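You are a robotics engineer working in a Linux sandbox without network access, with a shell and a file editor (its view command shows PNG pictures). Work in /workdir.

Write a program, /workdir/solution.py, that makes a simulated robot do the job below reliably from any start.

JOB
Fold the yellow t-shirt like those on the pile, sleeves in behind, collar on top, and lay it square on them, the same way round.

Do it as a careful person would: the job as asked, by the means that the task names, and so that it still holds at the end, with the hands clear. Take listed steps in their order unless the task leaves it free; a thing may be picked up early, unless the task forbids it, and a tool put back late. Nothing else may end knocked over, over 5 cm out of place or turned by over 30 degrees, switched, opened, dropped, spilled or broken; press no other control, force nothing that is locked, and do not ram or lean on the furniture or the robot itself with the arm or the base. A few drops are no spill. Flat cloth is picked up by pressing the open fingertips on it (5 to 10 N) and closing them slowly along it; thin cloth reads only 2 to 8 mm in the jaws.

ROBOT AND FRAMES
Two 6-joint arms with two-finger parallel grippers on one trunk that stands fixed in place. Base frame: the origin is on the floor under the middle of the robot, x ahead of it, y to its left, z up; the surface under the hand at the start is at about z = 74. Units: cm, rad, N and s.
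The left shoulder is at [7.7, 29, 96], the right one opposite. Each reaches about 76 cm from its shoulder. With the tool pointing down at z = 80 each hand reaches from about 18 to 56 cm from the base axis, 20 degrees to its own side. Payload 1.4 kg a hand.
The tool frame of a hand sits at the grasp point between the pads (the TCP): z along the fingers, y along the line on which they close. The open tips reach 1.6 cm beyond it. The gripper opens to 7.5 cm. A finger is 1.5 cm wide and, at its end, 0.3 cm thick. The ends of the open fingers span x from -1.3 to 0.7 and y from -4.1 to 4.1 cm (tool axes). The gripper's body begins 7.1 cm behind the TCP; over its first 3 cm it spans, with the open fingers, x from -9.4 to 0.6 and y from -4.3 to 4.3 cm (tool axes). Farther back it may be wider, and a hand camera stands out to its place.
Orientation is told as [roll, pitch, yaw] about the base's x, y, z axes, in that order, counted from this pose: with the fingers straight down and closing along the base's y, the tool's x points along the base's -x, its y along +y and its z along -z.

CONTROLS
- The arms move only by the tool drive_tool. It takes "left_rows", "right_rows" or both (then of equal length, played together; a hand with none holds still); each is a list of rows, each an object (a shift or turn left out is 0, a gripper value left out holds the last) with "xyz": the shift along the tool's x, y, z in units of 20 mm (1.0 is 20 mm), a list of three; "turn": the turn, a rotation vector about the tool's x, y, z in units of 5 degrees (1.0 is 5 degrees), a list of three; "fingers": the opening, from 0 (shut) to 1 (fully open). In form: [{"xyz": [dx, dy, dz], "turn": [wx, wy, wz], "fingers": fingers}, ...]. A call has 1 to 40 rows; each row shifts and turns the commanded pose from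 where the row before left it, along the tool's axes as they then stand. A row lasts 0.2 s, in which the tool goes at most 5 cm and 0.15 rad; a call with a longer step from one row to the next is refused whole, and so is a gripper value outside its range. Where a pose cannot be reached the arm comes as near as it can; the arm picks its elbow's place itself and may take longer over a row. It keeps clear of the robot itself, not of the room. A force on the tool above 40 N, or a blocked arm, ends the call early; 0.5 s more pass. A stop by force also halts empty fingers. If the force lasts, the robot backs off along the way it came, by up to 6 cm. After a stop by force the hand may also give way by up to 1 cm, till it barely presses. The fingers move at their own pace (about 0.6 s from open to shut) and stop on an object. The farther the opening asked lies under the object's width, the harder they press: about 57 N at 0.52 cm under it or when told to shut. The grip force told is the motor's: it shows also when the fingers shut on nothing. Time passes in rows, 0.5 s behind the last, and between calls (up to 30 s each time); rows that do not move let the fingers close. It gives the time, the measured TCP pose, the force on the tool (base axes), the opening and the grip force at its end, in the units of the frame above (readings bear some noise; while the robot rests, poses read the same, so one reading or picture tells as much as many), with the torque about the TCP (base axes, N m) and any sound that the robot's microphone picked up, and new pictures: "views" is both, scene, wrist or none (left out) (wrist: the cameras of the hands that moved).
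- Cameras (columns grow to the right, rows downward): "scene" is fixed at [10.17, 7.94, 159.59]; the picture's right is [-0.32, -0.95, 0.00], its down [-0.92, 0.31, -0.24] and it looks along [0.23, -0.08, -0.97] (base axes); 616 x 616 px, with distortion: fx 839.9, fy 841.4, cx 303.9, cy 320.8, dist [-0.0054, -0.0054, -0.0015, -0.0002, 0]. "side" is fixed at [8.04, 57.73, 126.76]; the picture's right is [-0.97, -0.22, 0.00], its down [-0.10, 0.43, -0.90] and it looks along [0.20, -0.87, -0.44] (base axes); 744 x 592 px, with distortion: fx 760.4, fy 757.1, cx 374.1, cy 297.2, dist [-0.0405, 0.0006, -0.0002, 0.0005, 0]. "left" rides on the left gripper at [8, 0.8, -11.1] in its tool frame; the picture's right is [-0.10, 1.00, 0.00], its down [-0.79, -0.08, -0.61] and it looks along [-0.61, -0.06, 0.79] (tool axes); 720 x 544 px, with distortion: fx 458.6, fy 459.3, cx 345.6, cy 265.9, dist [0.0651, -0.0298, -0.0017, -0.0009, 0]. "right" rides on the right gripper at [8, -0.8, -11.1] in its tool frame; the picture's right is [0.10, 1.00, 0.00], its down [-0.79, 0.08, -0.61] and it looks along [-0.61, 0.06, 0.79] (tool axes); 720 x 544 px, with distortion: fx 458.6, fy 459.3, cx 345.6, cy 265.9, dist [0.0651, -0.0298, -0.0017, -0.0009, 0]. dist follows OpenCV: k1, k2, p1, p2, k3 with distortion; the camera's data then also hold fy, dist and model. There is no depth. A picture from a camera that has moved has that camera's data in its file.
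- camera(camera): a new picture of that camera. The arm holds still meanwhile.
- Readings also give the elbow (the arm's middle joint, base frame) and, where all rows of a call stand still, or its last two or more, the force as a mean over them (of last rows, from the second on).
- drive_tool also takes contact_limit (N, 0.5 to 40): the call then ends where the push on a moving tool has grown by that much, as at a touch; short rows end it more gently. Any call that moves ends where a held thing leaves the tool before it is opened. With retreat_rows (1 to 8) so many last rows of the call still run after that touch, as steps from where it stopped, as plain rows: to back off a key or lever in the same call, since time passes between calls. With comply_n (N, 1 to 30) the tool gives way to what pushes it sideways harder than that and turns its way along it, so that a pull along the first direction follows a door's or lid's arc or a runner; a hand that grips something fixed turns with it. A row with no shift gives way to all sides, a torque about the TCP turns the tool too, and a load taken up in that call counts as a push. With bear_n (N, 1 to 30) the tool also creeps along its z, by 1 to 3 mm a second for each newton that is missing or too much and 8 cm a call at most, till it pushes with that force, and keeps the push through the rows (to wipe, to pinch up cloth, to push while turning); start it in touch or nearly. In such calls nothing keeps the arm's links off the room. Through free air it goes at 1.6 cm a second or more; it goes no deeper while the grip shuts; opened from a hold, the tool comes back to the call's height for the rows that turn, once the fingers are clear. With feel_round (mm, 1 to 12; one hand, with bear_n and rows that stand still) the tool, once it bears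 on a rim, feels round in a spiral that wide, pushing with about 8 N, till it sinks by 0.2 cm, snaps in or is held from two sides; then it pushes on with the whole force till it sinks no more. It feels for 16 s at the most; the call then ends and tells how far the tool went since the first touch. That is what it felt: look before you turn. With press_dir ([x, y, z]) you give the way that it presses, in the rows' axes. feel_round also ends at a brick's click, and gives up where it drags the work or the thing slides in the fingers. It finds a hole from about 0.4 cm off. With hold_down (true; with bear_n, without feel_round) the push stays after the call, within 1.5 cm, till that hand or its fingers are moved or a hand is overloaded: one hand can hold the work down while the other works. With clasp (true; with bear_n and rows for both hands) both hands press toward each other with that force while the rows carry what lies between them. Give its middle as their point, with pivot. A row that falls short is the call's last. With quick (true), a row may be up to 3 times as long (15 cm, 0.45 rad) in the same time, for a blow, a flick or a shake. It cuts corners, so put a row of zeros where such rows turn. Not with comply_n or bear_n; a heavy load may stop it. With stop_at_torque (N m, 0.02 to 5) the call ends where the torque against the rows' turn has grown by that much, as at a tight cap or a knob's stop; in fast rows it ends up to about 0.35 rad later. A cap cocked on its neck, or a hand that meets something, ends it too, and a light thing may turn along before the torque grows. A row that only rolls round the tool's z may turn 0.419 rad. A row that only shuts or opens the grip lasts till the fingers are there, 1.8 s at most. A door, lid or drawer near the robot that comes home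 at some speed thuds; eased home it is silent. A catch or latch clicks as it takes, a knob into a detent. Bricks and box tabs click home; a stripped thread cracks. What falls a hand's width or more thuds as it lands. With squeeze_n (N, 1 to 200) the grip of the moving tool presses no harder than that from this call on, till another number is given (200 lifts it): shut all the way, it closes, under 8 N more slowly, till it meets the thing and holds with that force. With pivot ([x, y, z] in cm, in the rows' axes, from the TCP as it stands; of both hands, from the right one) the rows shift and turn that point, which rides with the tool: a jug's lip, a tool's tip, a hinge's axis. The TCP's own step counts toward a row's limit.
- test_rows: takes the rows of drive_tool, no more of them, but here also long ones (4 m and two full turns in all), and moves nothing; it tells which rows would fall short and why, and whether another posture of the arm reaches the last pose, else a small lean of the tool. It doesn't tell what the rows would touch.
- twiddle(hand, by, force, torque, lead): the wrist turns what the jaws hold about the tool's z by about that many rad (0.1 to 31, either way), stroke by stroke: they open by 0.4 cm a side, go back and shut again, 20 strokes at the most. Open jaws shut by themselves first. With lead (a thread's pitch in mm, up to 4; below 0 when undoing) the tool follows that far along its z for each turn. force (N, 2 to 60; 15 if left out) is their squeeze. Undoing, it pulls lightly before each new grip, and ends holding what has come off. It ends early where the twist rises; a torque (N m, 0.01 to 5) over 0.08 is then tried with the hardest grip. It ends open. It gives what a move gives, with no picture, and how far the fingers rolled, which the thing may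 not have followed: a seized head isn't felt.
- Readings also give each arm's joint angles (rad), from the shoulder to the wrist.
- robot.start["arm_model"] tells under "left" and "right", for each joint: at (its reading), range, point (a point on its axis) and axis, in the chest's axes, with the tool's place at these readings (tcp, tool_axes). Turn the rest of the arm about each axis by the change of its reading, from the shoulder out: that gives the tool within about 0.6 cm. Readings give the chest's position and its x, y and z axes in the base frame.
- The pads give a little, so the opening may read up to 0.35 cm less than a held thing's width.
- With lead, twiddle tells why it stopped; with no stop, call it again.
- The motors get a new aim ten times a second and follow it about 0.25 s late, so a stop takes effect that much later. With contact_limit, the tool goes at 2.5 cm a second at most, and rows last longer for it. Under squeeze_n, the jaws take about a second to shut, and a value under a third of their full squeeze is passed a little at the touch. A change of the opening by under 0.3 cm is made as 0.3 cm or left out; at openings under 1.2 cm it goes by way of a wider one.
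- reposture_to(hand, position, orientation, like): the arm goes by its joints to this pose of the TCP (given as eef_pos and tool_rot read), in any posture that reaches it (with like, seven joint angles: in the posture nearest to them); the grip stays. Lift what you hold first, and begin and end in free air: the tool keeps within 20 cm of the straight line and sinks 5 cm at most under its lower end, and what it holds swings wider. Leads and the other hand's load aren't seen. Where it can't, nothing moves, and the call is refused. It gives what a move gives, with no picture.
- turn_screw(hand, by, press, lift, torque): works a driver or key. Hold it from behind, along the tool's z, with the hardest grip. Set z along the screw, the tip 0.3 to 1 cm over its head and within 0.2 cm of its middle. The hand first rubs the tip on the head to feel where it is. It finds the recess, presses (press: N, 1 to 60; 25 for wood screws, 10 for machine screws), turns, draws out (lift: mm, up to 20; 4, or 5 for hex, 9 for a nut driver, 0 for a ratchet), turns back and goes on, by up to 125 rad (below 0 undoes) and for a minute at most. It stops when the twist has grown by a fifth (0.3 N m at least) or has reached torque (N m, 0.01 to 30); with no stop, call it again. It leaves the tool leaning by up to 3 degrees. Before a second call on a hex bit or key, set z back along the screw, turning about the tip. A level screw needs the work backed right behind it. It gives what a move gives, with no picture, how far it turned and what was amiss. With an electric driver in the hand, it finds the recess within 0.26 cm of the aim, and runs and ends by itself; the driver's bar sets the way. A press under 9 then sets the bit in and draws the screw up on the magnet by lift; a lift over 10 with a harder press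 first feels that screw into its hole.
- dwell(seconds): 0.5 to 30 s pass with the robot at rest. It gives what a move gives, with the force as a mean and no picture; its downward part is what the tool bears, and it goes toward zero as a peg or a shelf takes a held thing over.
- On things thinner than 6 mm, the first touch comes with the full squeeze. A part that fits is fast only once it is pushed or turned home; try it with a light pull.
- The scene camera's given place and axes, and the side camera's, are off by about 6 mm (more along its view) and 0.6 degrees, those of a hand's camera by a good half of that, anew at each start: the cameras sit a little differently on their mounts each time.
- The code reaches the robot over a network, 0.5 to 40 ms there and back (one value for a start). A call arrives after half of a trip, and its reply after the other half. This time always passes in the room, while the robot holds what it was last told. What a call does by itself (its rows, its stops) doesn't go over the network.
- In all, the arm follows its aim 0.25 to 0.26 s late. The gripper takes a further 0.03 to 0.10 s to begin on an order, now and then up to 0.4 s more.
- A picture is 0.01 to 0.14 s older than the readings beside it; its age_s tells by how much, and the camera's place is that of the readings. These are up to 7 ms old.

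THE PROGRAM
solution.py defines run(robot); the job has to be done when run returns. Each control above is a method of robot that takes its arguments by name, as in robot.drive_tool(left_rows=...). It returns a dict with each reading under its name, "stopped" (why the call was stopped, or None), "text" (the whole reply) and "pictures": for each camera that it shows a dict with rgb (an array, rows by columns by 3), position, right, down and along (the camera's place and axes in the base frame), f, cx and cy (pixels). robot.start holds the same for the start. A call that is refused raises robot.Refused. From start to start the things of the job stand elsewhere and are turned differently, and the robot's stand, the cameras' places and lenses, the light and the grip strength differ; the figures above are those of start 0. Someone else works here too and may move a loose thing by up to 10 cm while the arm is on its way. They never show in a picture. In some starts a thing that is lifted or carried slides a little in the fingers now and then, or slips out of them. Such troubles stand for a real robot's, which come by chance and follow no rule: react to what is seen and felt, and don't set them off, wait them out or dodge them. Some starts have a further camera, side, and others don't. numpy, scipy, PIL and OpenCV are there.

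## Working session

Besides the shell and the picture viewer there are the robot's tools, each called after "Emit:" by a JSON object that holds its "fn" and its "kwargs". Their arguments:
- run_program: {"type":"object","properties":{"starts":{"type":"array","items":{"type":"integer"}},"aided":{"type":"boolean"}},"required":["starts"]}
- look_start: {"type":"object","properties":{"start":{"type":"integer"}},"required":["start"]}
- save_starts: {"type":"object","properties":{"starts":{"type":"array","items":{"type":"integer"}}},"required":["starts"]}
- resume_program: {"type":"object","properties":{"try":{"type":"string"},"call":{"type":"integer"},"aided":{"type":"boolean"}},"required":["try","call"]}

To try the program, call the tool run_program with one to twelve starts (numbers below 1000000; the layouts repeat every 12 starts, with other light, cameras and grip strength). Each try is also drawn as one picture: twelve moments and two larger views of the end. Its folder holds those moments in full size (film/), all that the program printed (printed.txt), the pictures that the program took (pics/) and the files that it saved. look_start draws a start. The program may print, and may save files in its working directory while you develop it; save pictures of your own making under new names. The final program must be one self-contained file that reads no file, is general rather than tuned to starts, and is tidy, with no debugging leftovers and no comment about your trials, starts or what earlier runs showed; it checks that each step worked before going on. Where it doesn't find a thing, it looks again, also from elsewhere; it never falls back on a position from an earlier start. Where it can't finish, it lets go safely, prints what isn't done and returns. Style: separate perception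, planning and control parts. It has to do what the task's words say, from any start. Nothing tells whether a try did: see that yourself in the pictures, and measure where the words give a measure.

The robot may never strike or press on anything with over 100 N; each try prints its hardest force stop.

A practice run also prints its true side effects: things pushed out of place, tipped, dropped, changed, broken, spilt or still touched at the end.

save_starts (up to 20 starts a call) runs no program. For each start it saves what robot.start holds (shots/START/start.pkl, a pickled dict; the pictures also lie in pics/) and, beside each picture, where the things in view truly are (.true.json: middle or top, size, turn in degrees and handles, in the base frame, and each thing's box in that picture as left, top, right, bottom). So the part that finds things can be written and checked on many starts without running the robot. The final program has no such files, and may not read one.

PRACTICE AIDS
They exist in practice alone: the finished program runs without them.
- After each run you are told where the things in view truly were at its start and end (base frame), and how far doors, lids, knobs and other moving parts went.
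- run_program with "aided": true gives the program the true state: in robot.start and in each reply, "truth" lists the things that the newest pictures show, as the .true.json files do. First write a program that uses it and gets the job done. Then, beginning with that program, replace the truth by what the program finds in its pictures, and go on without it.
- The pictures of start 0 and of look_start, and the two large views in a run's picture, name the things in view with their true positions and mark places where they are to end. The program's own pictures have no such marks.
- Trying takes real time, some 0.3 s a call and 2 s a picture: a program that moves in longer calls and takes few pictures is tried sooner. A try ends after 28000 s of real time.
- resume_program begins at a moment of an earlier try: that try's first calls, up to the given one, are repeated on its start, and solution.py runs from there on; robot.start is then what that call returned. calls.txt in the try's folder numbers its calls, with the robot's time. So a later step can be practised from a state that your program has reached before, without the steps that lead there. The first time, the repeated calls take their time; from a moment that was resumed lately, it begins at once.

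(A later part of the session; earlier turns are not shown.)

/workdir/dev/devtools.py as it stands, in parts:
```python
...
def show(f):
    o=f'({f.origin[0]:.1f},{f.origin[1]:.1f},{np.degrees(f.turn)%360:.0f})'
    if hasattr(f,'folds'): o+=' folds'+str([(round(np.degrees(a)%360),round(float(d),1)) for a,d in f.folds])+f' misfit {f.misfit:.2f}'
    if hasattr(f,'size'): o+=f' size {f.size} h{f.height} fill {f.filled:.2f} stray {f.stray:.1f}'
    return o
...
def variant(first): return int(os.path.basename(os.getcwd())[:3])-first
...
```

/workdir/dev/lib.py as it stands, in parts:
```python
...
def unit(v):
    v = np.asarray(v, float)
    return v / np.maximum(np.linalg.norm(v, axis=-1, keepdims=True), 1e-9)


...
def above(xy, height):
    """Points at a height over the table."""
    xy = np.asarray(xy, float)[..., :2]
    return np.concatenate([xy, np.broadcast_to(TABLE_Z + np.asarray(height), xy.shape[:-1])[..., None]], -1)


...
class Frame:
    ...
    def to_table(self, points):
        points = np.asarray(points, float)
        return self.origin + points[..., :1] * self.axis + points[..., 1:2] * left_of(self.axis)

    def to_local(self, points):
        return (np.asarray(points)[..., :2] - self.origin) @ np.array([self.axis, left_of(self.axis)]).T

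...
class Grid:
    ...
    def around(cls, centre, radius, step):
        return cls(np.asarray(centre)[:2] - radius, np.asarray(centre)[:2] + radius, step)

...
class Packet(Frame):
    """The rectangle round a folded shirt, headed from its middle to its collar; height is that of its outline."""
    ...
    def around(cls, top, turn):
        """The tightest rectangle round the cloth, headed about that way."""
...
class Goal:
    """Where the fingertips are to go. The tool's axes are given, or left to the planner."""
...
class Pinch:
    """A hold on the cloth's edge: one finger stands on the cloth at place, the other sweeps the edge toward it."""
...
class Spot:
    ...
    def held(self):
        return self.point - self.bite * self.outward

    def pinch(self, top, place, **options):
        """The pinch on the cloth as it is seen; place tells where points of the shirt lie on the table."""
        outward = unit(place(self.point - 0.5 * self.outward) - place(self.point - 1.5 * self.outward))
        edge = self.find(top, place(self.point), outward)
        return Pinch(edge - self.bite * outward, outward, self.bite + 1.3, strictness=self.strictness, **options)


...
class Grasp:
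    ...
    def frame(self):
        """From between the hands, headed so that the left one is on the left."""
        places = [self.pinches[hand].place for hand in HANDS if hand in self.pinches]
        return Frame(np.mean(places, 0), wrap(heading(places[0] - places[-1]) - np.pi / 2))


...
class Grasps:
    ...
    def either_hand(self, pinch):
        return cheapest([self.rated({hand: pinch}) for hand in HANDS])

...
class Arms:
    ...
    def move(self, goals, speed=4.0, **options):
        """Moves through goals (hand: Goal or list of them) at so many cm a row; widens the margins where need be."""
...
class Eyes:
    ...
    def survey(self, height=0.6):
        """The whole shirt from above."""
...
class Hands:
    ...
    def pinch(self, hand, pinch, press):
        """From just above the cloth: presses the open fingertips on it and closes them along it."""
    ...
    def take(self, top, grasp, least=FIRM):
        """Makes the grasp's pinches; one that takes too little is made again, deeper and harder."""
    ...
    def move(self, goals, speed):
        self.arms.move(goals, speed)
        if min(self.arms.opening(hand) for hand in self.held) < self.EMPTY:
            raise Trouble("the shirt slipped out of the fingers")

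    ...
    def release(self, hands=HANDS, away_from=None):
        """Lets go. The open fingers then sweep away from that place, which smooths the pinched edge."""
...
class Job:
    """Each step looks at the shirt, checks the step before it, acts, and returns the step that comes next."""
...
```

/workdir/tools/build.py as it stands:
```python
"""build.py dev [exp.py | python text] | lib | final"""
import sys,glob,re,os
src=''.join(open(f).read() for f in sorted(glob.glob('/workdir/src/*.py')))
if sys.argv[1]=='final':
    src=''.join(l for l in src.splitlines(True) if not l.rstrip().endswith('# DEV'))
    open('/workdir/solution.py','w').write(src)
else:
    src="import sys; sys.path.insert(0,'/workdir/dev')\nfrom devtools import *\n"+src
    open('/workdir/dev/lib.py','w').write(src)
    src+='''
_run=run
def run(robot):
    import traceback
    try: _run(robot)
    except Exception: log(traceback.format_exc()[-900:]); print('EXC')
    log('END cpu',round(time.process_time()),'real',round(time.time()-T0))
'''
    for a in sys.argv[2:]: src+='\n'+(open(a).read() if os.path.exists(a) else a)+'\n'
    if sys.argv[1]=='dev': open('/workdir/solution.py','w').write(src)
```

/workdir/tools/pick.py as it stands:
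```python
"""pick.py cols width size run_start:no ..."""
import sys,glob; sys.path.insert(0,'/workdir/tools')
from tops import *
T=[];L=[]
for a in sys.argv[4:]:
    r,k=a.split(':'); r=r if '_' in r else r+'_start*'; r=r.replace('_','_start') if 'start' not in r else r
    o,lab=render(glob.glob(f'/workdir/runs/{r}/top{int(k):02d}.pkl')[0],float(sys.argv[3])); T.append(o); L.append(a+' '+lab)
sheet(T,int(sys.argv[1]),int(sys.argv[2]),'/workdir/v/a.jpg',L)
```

```bash
cd /workdir; for r in 053 054 055; do grep -E "resumed|lean|STRIP|weak|TROUB|END|Error|pinch" runs/${r}_*/log.txt | cut -c1-150; done; python3 tools/pick.py 5 380 46 053:1 053:2 053:3 053:4 053:5 054:1 054:2 054:3 054:4 054:5 055:1 055:2 055:3 055:4 055:5
```

```text
resumed /workdir/runs/052_start5/state0230.pkl 0.02
  pinch {'right': (array([ 59.3, -11.8]), 0.0, array([24.,  1.]))} 0.18
  lean [31.3 -0.3]
  pinch {'left': (array([58.3, 13.6]), 0.0, array([18.,  1.]))} 0.11
  lean [24.1  3.7]
  pinch {'right': (array([ 37.3, -20.3]), 0.0, array([0., 0.]))} 0.0
  lean [  7.4 -12.5]
  pinch {'left': (array([37.9, 17.2]), 0.0, array([0., 0.]))} 0.01
  lean [ 0.8 18.4]
  STRIP (43.9,-0.5,186) size [37.9 18.2] h0.6 fill 0.91 stray 0.9
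END cpu 8 real 653
resumed /workdir/runs/053_start5/state0230.pkl 0.0
  pinch {'right': (array([ 54.8, -12.2]), 0.0, array([12.,  0.]))} 0.05
  lean [24.2 -2.8]
  pinch {'left': (array([49.8, 12.4]), 0.0, array([0., 0.]))} 0.01
  lean [10.4 10.2]
  pinch {'right': (array([ 36.4, -20.3]), 0.0, array([0., 0.]))} 0.0
  lean [  7.6 -12.4]
  pinch {'left': (array([37.9, 15.7]), 0.0, array([0., 0.]))} 0.01
  lean [ 0.4 18.4]
  STRIP (42.7,0.3,185) size [38.2 19. ] h0.6 fill 0.90 stray 1.0
END cpu 6 real 126
resumed /workdir/runs/053_start5/state0230.pkl 0.0
  pinch {'right': (array([ 59.3, -12.1]), 0.0, array([24.,  1.]))} 0.18
  TROUBLE the shirt slipped out of the fingers
  pinch {'left': (array([59.7, 13.7]), 0.0, array([ 17., -17.])), 'right': (array([ 59.8, -12.2]), 0.0, array([21., 22.]))} 0.49
  weak right 0.0
  pinch {'left': (array([53.8,  6.7]), 0.0, array([ 10., -28.])), 'right': (array([ 52.8, -13.1]), 0.0, array([ 9., 16.]))} 0.58
  pinch {'left': (array([28. ,  9.5]), 0.0, array([ -6., -17.])), 'right': (array([ 28.9, -10.6]), 10.0, array([-8.,  9.]))} 0.55
  pinch {'right': (array([ 60.1, -12.2]), 0.0, array([24., -0.]))} 0.18
  weak right 0.0
  lean [25.3 12.1]
  pinch {'left': (array([58. , 13.2]), 0.0, array([18., -0.]))} 0.1
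  lean [17.9 -8.9]
  pinch {'right': (array([ 38.2, -15.6]), 0.0, array([0., 0.]))} 0.01
  lean [  6.5 -13. ]
  pinch {'left': (array([40.5, 18.7]), 0.0, array([0., 0.]))} 0.01
  lean [ 6.3 13.1]
  STRIP (46.1,1.0,181) size [37.8 19.2] h0.6 fill 0.88 stray 1.0
END cpu 21 real 371
```

View /workdir/v/a.jpg

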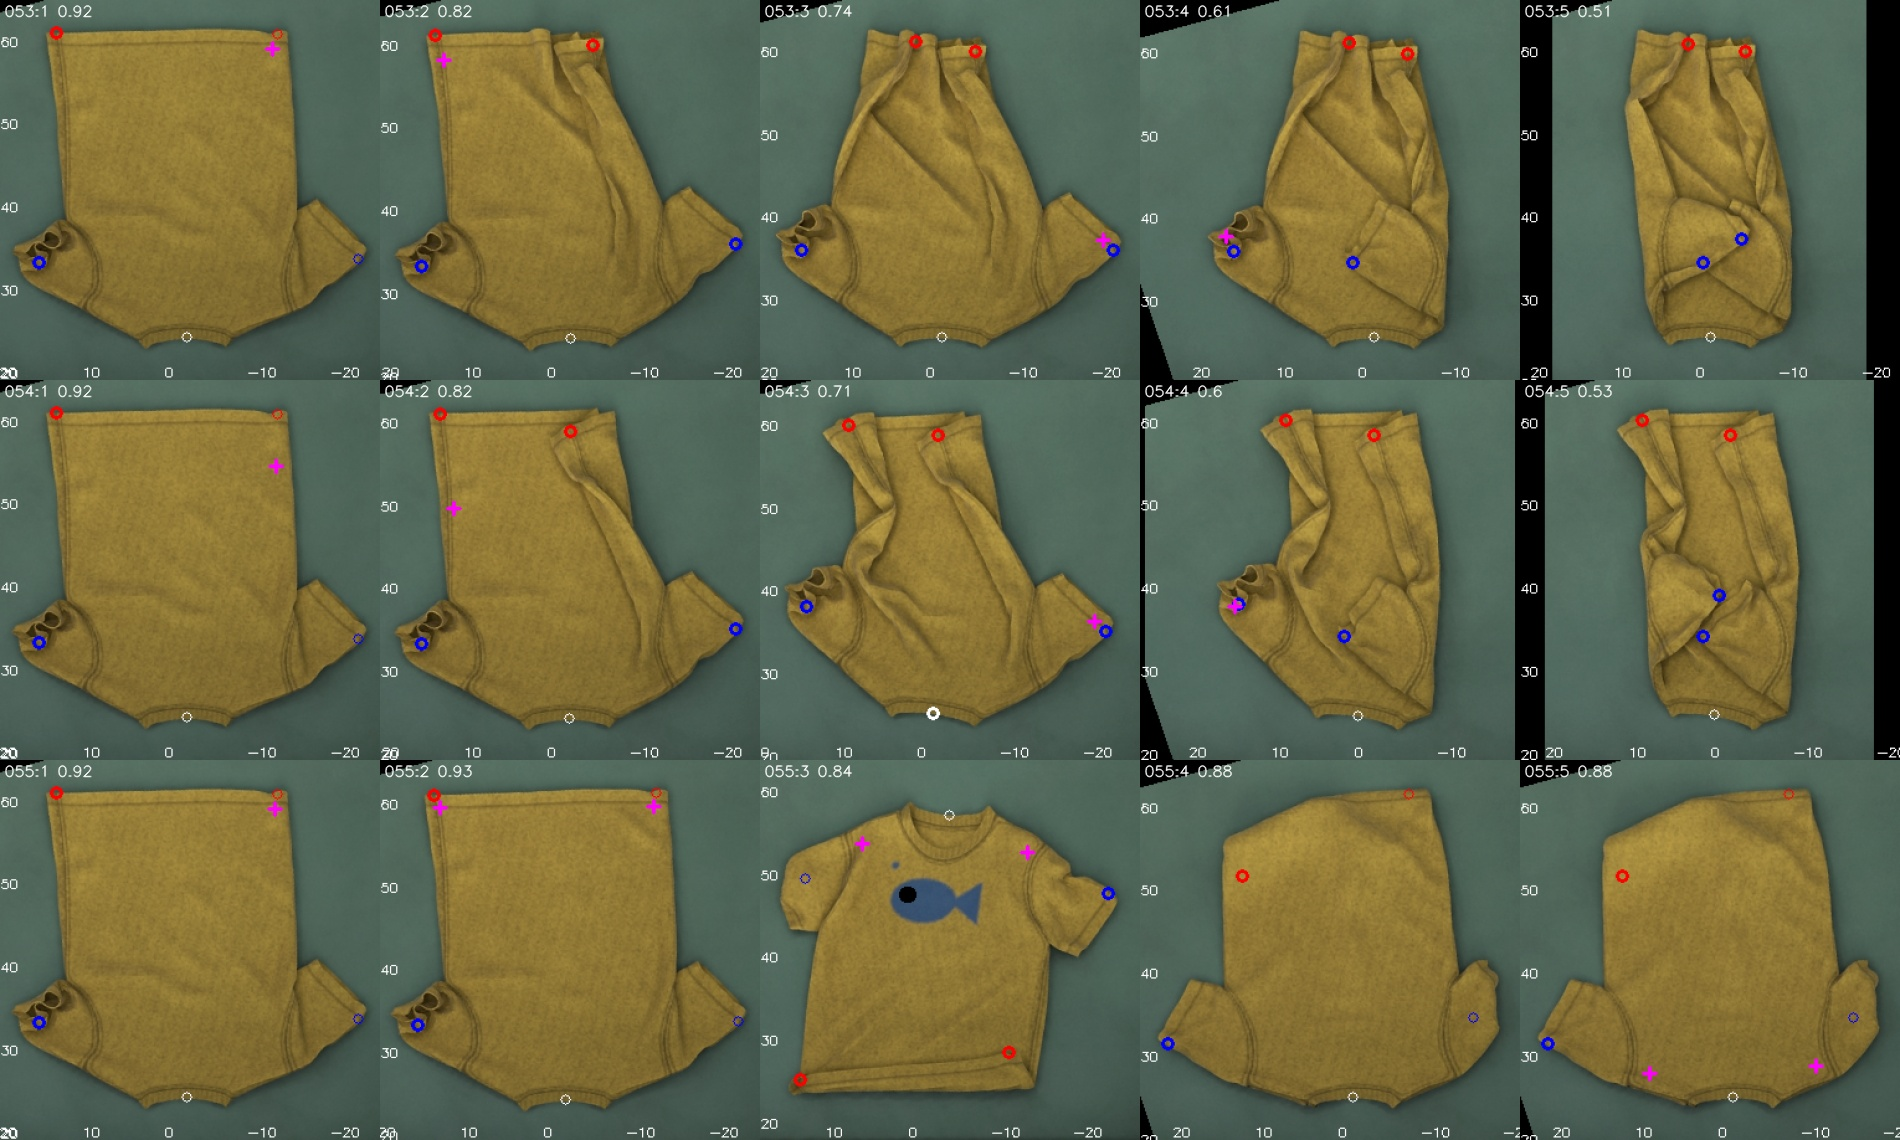

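```bash
cd /workdir && cat > exp/p3.py <<'EOF'
# hold u bias, du, line, extra
V=[(0,3,8.3,-1),(0,5.5,8.3,-1),(-0.9,3,8.3,-1),(0,3,8.3,3),(-0.9,5,8.3,2),(-2,3,8.3,3)][variant(56)%6]
def flap(job,top,body,pinch,line,extra,du,lean=0.6):
    grasp=job.grasps.either_hand(pinch); (hand,pinch),=grasp.pinches.items()
    job.hands.take(top,grasp); yaw=job.hands.held[hand]+grasp.frame.turn
    u,v0=body.to_local(pinch.place); side=np.sign(v0); v0=abs(v0); r=v0-line; v1=2*line-v0+1.3; H=r+extra; vp=max(v0-H+0.5,v1+0.5)
    pts=np.array([(u+du*k,side*v,z) for k,v,z in ((0.2,v0-0.35*(v0-vp),0.55*H),(0.6,vp,H),(0.9,v1+0.25*(vp-v1),0.6*H),(1,v1,2.0))])
    job.hands.move({hand:[Goal(t,yaw=yaw,lean=lean*pinch.outward+1e-3) for t in above(body.to_table(pts),pts[:,2])]},2.0)
    log('  from',u,v0)
    job.hands.release(away_from=pinch.place)
def fold_side(job,top=None):
    body=job.expected; bias,du,line,extra=V
    for side in (1,-1):
        c=body.to_local(top.outline); c=c[(c[:,0]>-2)&(side*c[:,1]>16.5)]; n=unit([bias,side]); tip=c[(c@n).argmax()]
        if bias: tip=c[np.abs(c@n-(c@n).max())<0.6].mean(0)
        o=unit([bias*0.4,side]); out=body.to_table(o)-body.origin
        flap(job,top,body,Pinch(body.to_table(tip)-2.2*out,out,3.5,strictness=6),line,extra,du)
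    top=job.eyes.survey()
    log('  STRIP',show(Packet.around(top,body.turn)))
Job.fold_side=fold_side
EOF
python3 tools/build.py dev exp/p3.py
```

```text
(no output)
```

Emit:
{"fn": "resume_program", "kwargs": {"try": "052_start5", "call": 230, "aided": true}}

```text
start 5: the program ran to its end; ended at 390 s after 30 calls; force stops 0; side effects: none; picture: runs/056_start5/film.png
truly, at the start (base frame, cm): yellow t-shirt middle [38.1, -11.4, 76.2], its own corners (two of the hem, then the upper outer ends) [[31.6, -14.7, 75.7], [32.6, -11.6, 74.1], [37.8, -14.3, 74.1], [35.1, -0.2, 74.1]], the middle of its top edge [41.9, -10.6, 74.4], 24% lying open; folded red t-shirt middle [29.7, -39.1, 79.1], turned -88.0 degrees; folded white t-shirt middle [29.7, -39.6, 77.0], turned -87.0 degrees; folded blue t-shirt middle [30.2, -39.1, 75.0], turned -90.0 degrees
truly, at the end (base frame, cm): yellow t-shirt middle [41.0, -0.4, 74.8], its own corners (two of the hem, then the upper outer ends) [[61.3, 6.4, 74.7], [56.8, -12.5, 74.2], [30.2, 1.0, 75.0], [31.0, -1.3, 75.5]], the middle of its top edge [24.5, -1.2, 74.2], 56% lying open; folded red t-shirt middle [29.7, -39.1, 79.1], turned -88.0 degrees; folded white t-shirt middle [29.7, -39.6, 77.0], turned -87.0 degrees; folded blue t-shirt middle [30.2, -39.1, 75.0], turned -90.0 degrees
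```

Emit:
{"fn": "resume_program", "kwargs": {"try": "052_start5", "call": 230, "aided": true}}

```text
start 5: the program ran to its end; ended at 390 s after 30 calls; force stops 0; side effects: none; picture: runs/057_start5/film.png
truly, at the start (base frame, cm): yellow t-shirt middle [38.1, -11.4, 76.2], its own corners (two of the hem, then the upper outer ends) [[31.6, -14.7, 75.7], [32.6, -11.6, 74.1], [37.8, -14.3, 74.1], [35.1, -0.2, 74.1]], the middle of its top edge [41.9, -10.6, 74.4], 24% lying open; folded red t-shirt middle [29.7, -39.1, 79.1], turned -88.0 degrees; folded white t-shirt middle [29.7, -39.6, 77.0], turned -87.0 degrees; folded blue t-shirt middle [30.2, -39.1, 75.0], turned -90.0 degrees
truly, at the end (base frame, cm): yellow t-shirt middle [39.7, -0.9, 74.9], its own corners (two of the hem, then the upper outer ends) [[59.5, 3.4, 74.7], [55.3, -12.5, 74.2], [26.8, -1.5, 74.9], [28.6, -2.2, 75.6]], the middle of its top edge [24.0, -1.6, 74.2], 53% lying open; folded red t-shirt middle [29.7, -39.1, 79.1], turned -88.0 degrees; folded white t-shirt middle [29.7, -39.6, 77.0], turned -87.0 degrees; folded blue t-shirt middle [30.2, -39.1, 75.0], turned -90.0 degrees
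```

Emit:
{"fn": "resume_program", "kwargs": {"try": "052_start5", "call": 230, "aided": true}}

```text
start 5: the program ran to its end; ended at 390 s after 30 calls; force stops 0; side effects: none; picture: runs/058_start5/film.png
truly, at the start (base frame, cm): yellow t-shirt middle [38.1, -11.4, 76.2], its own corners (two of the hem, then the upper outer ends) [[31.6, -14.7, 75.7], [32.6, -11.6, 74.1], [37.8, -14.3, 74.1], [35.1, -0.2, 74.1]], the middle of its top edge [41.9, -10.6, 74.4], 24% lying open; folded red t-shirt middle [29.7, -39.1, 79.1], turned -88.0 degrees; folded white t-shirt middle [29.7, -39.6, 77.0], turned -87.0 degrees; folded blue t-shirt middle [30.2, -39.1, 75.0], turned -90.0 degrees
truly, at the end (base frame, cm): yellow t-shirt middle [40.9, -2.2, 74.8], its own corners (two of the hem, then the upper outer ends) [[60.6, 1.5, 74.8], [59.6, -10.0, 75.3], [29.2, -2.9, 75.4], [30.9, -2.0, 75.3]], the middle of its top edge [24.2, -4.4, 74.2], 54% lying open; folded red t-shirt middle [29.7, -39.1, 79.1], turned -88.0 degrees; folded white t-shirt middle [29.7, -39.6, 77.0], turned -87.0 degrees; folded blue t-shirt middle [30.2, -39.1, 75.0], turned -90.0 degrees
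```

Emit:
{"fn": "resume_program", "kwargs": {"try": "052_start5", "call": 230, "aided": true}}

```text
start 5: the program ran to its end; ended at 392 s after 30 calls; force stops 0; side effects: none; picture: runs/059_start5/film.png
truly, at the start (base frame, cm): yellow t-shirt middle [38.1, -11.4, 76.2], its own corners (two of the hem, then the upper outer ends) [[31.6, -14.7, 75.7], [32.6, -11.6, 74.1], [37.8, -14.3, 74.1], [35.1, -0.2, 74.1]], the middle of its top edge [41.9, -10.6, 74.4], 24% lying open; folded red t-shirt middle [29.7, -39.1, 79.1], turned -88.0 degrees; folded white t-shirt middle [29.7, -39.6, 77.0], turned -87.0 degrees; folded blue t-shirt middle [30.2, -39.1, 75.0], turned -90.0 degrees
truly, at the end (base frame, cm): yellow t-shirt middle [40.8, -0.1, 74.9], its own corners (two of the hem, then the upper outer ends) [[57.4, 13.0, 74.5], [56.5, -12.3, 74.2], [31.0, 4.0, 75.4], [30.3, -2.4, 75.6]], the middle of its top edge [24.4, -1.2, 74.2], 56% lying open; folded red t-shirt middle [29.7, -39.1, 79.1], turned -88.0 degrees; folded white t-shirt middle [29.7, -39.6, 77.0], turned -87.0 degrees; folded blue t-shirt middle [30.2, -39.1, 75.0], turned -90.0 degrees
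```

Emit:
{"fn": "resume_program", "kwargs": {"try": "052_start5", "call": 230, "aided": true}}

```text
start 5: the program ran to its end; ended at 391 s after 30 calls; force stops 0; side effects: none; picture: runs/060_start5/film.png
truly, at the start (base frame, cm): yellow t-shirt middle [38.1, -11.4, 76.2], its own corners (two of the hem, then the upper outer ends) [[31.6, -14.7, 75.7], [32.6, -11.6, 74.1], [37.8, -14.3, 74.1], [35.1, -0.2, 74.1]], the middle of its top edge [41.9, -10.6, 74.4], 24% lying open; folded red t-shirt middle [29.7, -39.1, 79.1], turned -88.0 degrees; folded white t-shirt middle [29.7, -39.6, 77.0], turned -87.0 degrees; folded blue t-shirt middle [30.2, -39.1, 75.0], turned -90.0 degrees
truly, at the end (base frame, cm): yellow t-shirt middle [40.1, -0.9, 75.0], its own corners (two of the hem, then the upper outer ends) [[56.0, 9.5, 74.5], [56.2, -12.7, 74.2], [27.9, -0.1, 75.3], [28.2, -0.7, 75.6]], the middle of its top edge [24.5, -1.2, 74.2], 53% lying open; folded red t-shirt middle [29.7, -39.1, 79.1], turned -88.0 degrees; folded white t-shirt middle [29.7, -39.6, 77.0], turned -87.0 degrees; folded blue t-shirt middle [30.2, -39.1, 75.0], turned -90.0 degrees
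```

Emit:
{"fn": "resume_program", "kwargs": {"try": "052_start5", "call": 230, "aided": true}}

```text
start 5: the program ran to its end; ended at 390 s after 30 calls; force stops 0; side effects: none; picture: runs/061_start5/film.png
truly, at the start (base frame, cm): yellow t-shirt middle [38.1, -11.4, 76.2], its own corners (two of the hem, then the upper outer ends) [[31.6, -14.7, 75.7], [32.6, -11.6, 74.1], [37.8, -14.3, 74.1], [35.1, -0.2, 74.1]], the middle of its top edge [41.9, -10.6, 74.4], 24% lying open; folded red t-shirt middle [29.7, -39.1, 79.1], turned -88.0 degrees; folded white t-shirt middle [29.7, -39.6, 77.0], turned -87.0 degrees; folded blue t-shirt middle [30.2, -39.1, 75.0], turned -90.0 degrees
truly, at the end (base frame, cm): yellow t-shirt middle [41.1, -1.4, 75.1], its own corners (two of the hem, then the upper outer ends) [[54.6, 12.5, 74.5], [57.6, -12.3, 74.2], [39.8, -7.4, 76.2], [30.9, 3.5, 76.8]], the middle of its top edge [24.4, -1.4, 74.2], 55% lying open; folded red t-shirt middle [29.7, -39.1, 79.1], turned -88.0 degrees; folded white t-shirt middle [29.7, -39.6, 77.0], turned -87.0 degrees; folded blue t-shirt middle [30.2, -39.1, 75.0], turned -90.0 degrees
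```

```bash
cd /workdir; for r in 056 057 058 059 060 061; do grep -E "from|STRIP|weak|TROUB|Error" runs/${r}_*/log.txt | cut -c1-100 | tr '\n' ' '; echo; done; python3 tools/pick.py 6 320 44 056:2 057:2 058:2 059:2 060:2 061:2
```

```text
  from 7.864432423293571 20.339855937099063   from 6.709395659187498 17.846860185109325   STRIP (42.6,-0.9,175) size [37.2 22. ] h0.6 fill 0.85 stray 1.0 
  from 7.864432423293571 20.339855937099063   from 6.709395659187498 17.846860185109325   STRIP (41.7,-2.3,176) size [36.5 20.8] h0.6 fill 0.85 stray 0.9 
  from 5.5863446915408925 17.706295114769578   from 6.975176923969236 17.326244437129205   STRIP (42.6,-2.6,185) size [38.2 18.9] h0.6 fill 0.91 stray 0.6 
  from 7.864432423293571 20.339855937099063   from 6.709395659187498 17.846860185109325   STRIP (42.6,1.6,172) size [36.6 25.4] h0.6 fill 0.73 stray 1.1 
  from 5.5863446915408925 17.706295114769578   from 6.975176923969236 17.326244437129205   STRIP (42.1,-1.6,178) size [36.3 22.4] h0.6 fill 0.78 stray 1.0 
  from 3.9080353971407105 15.859227667492414   from 7.141007041957332 16.688426667114637   STRIP (42.5,-0.2,179) size [37.3 24.9] h0.6 fill 0.72 stray 1.1 
```

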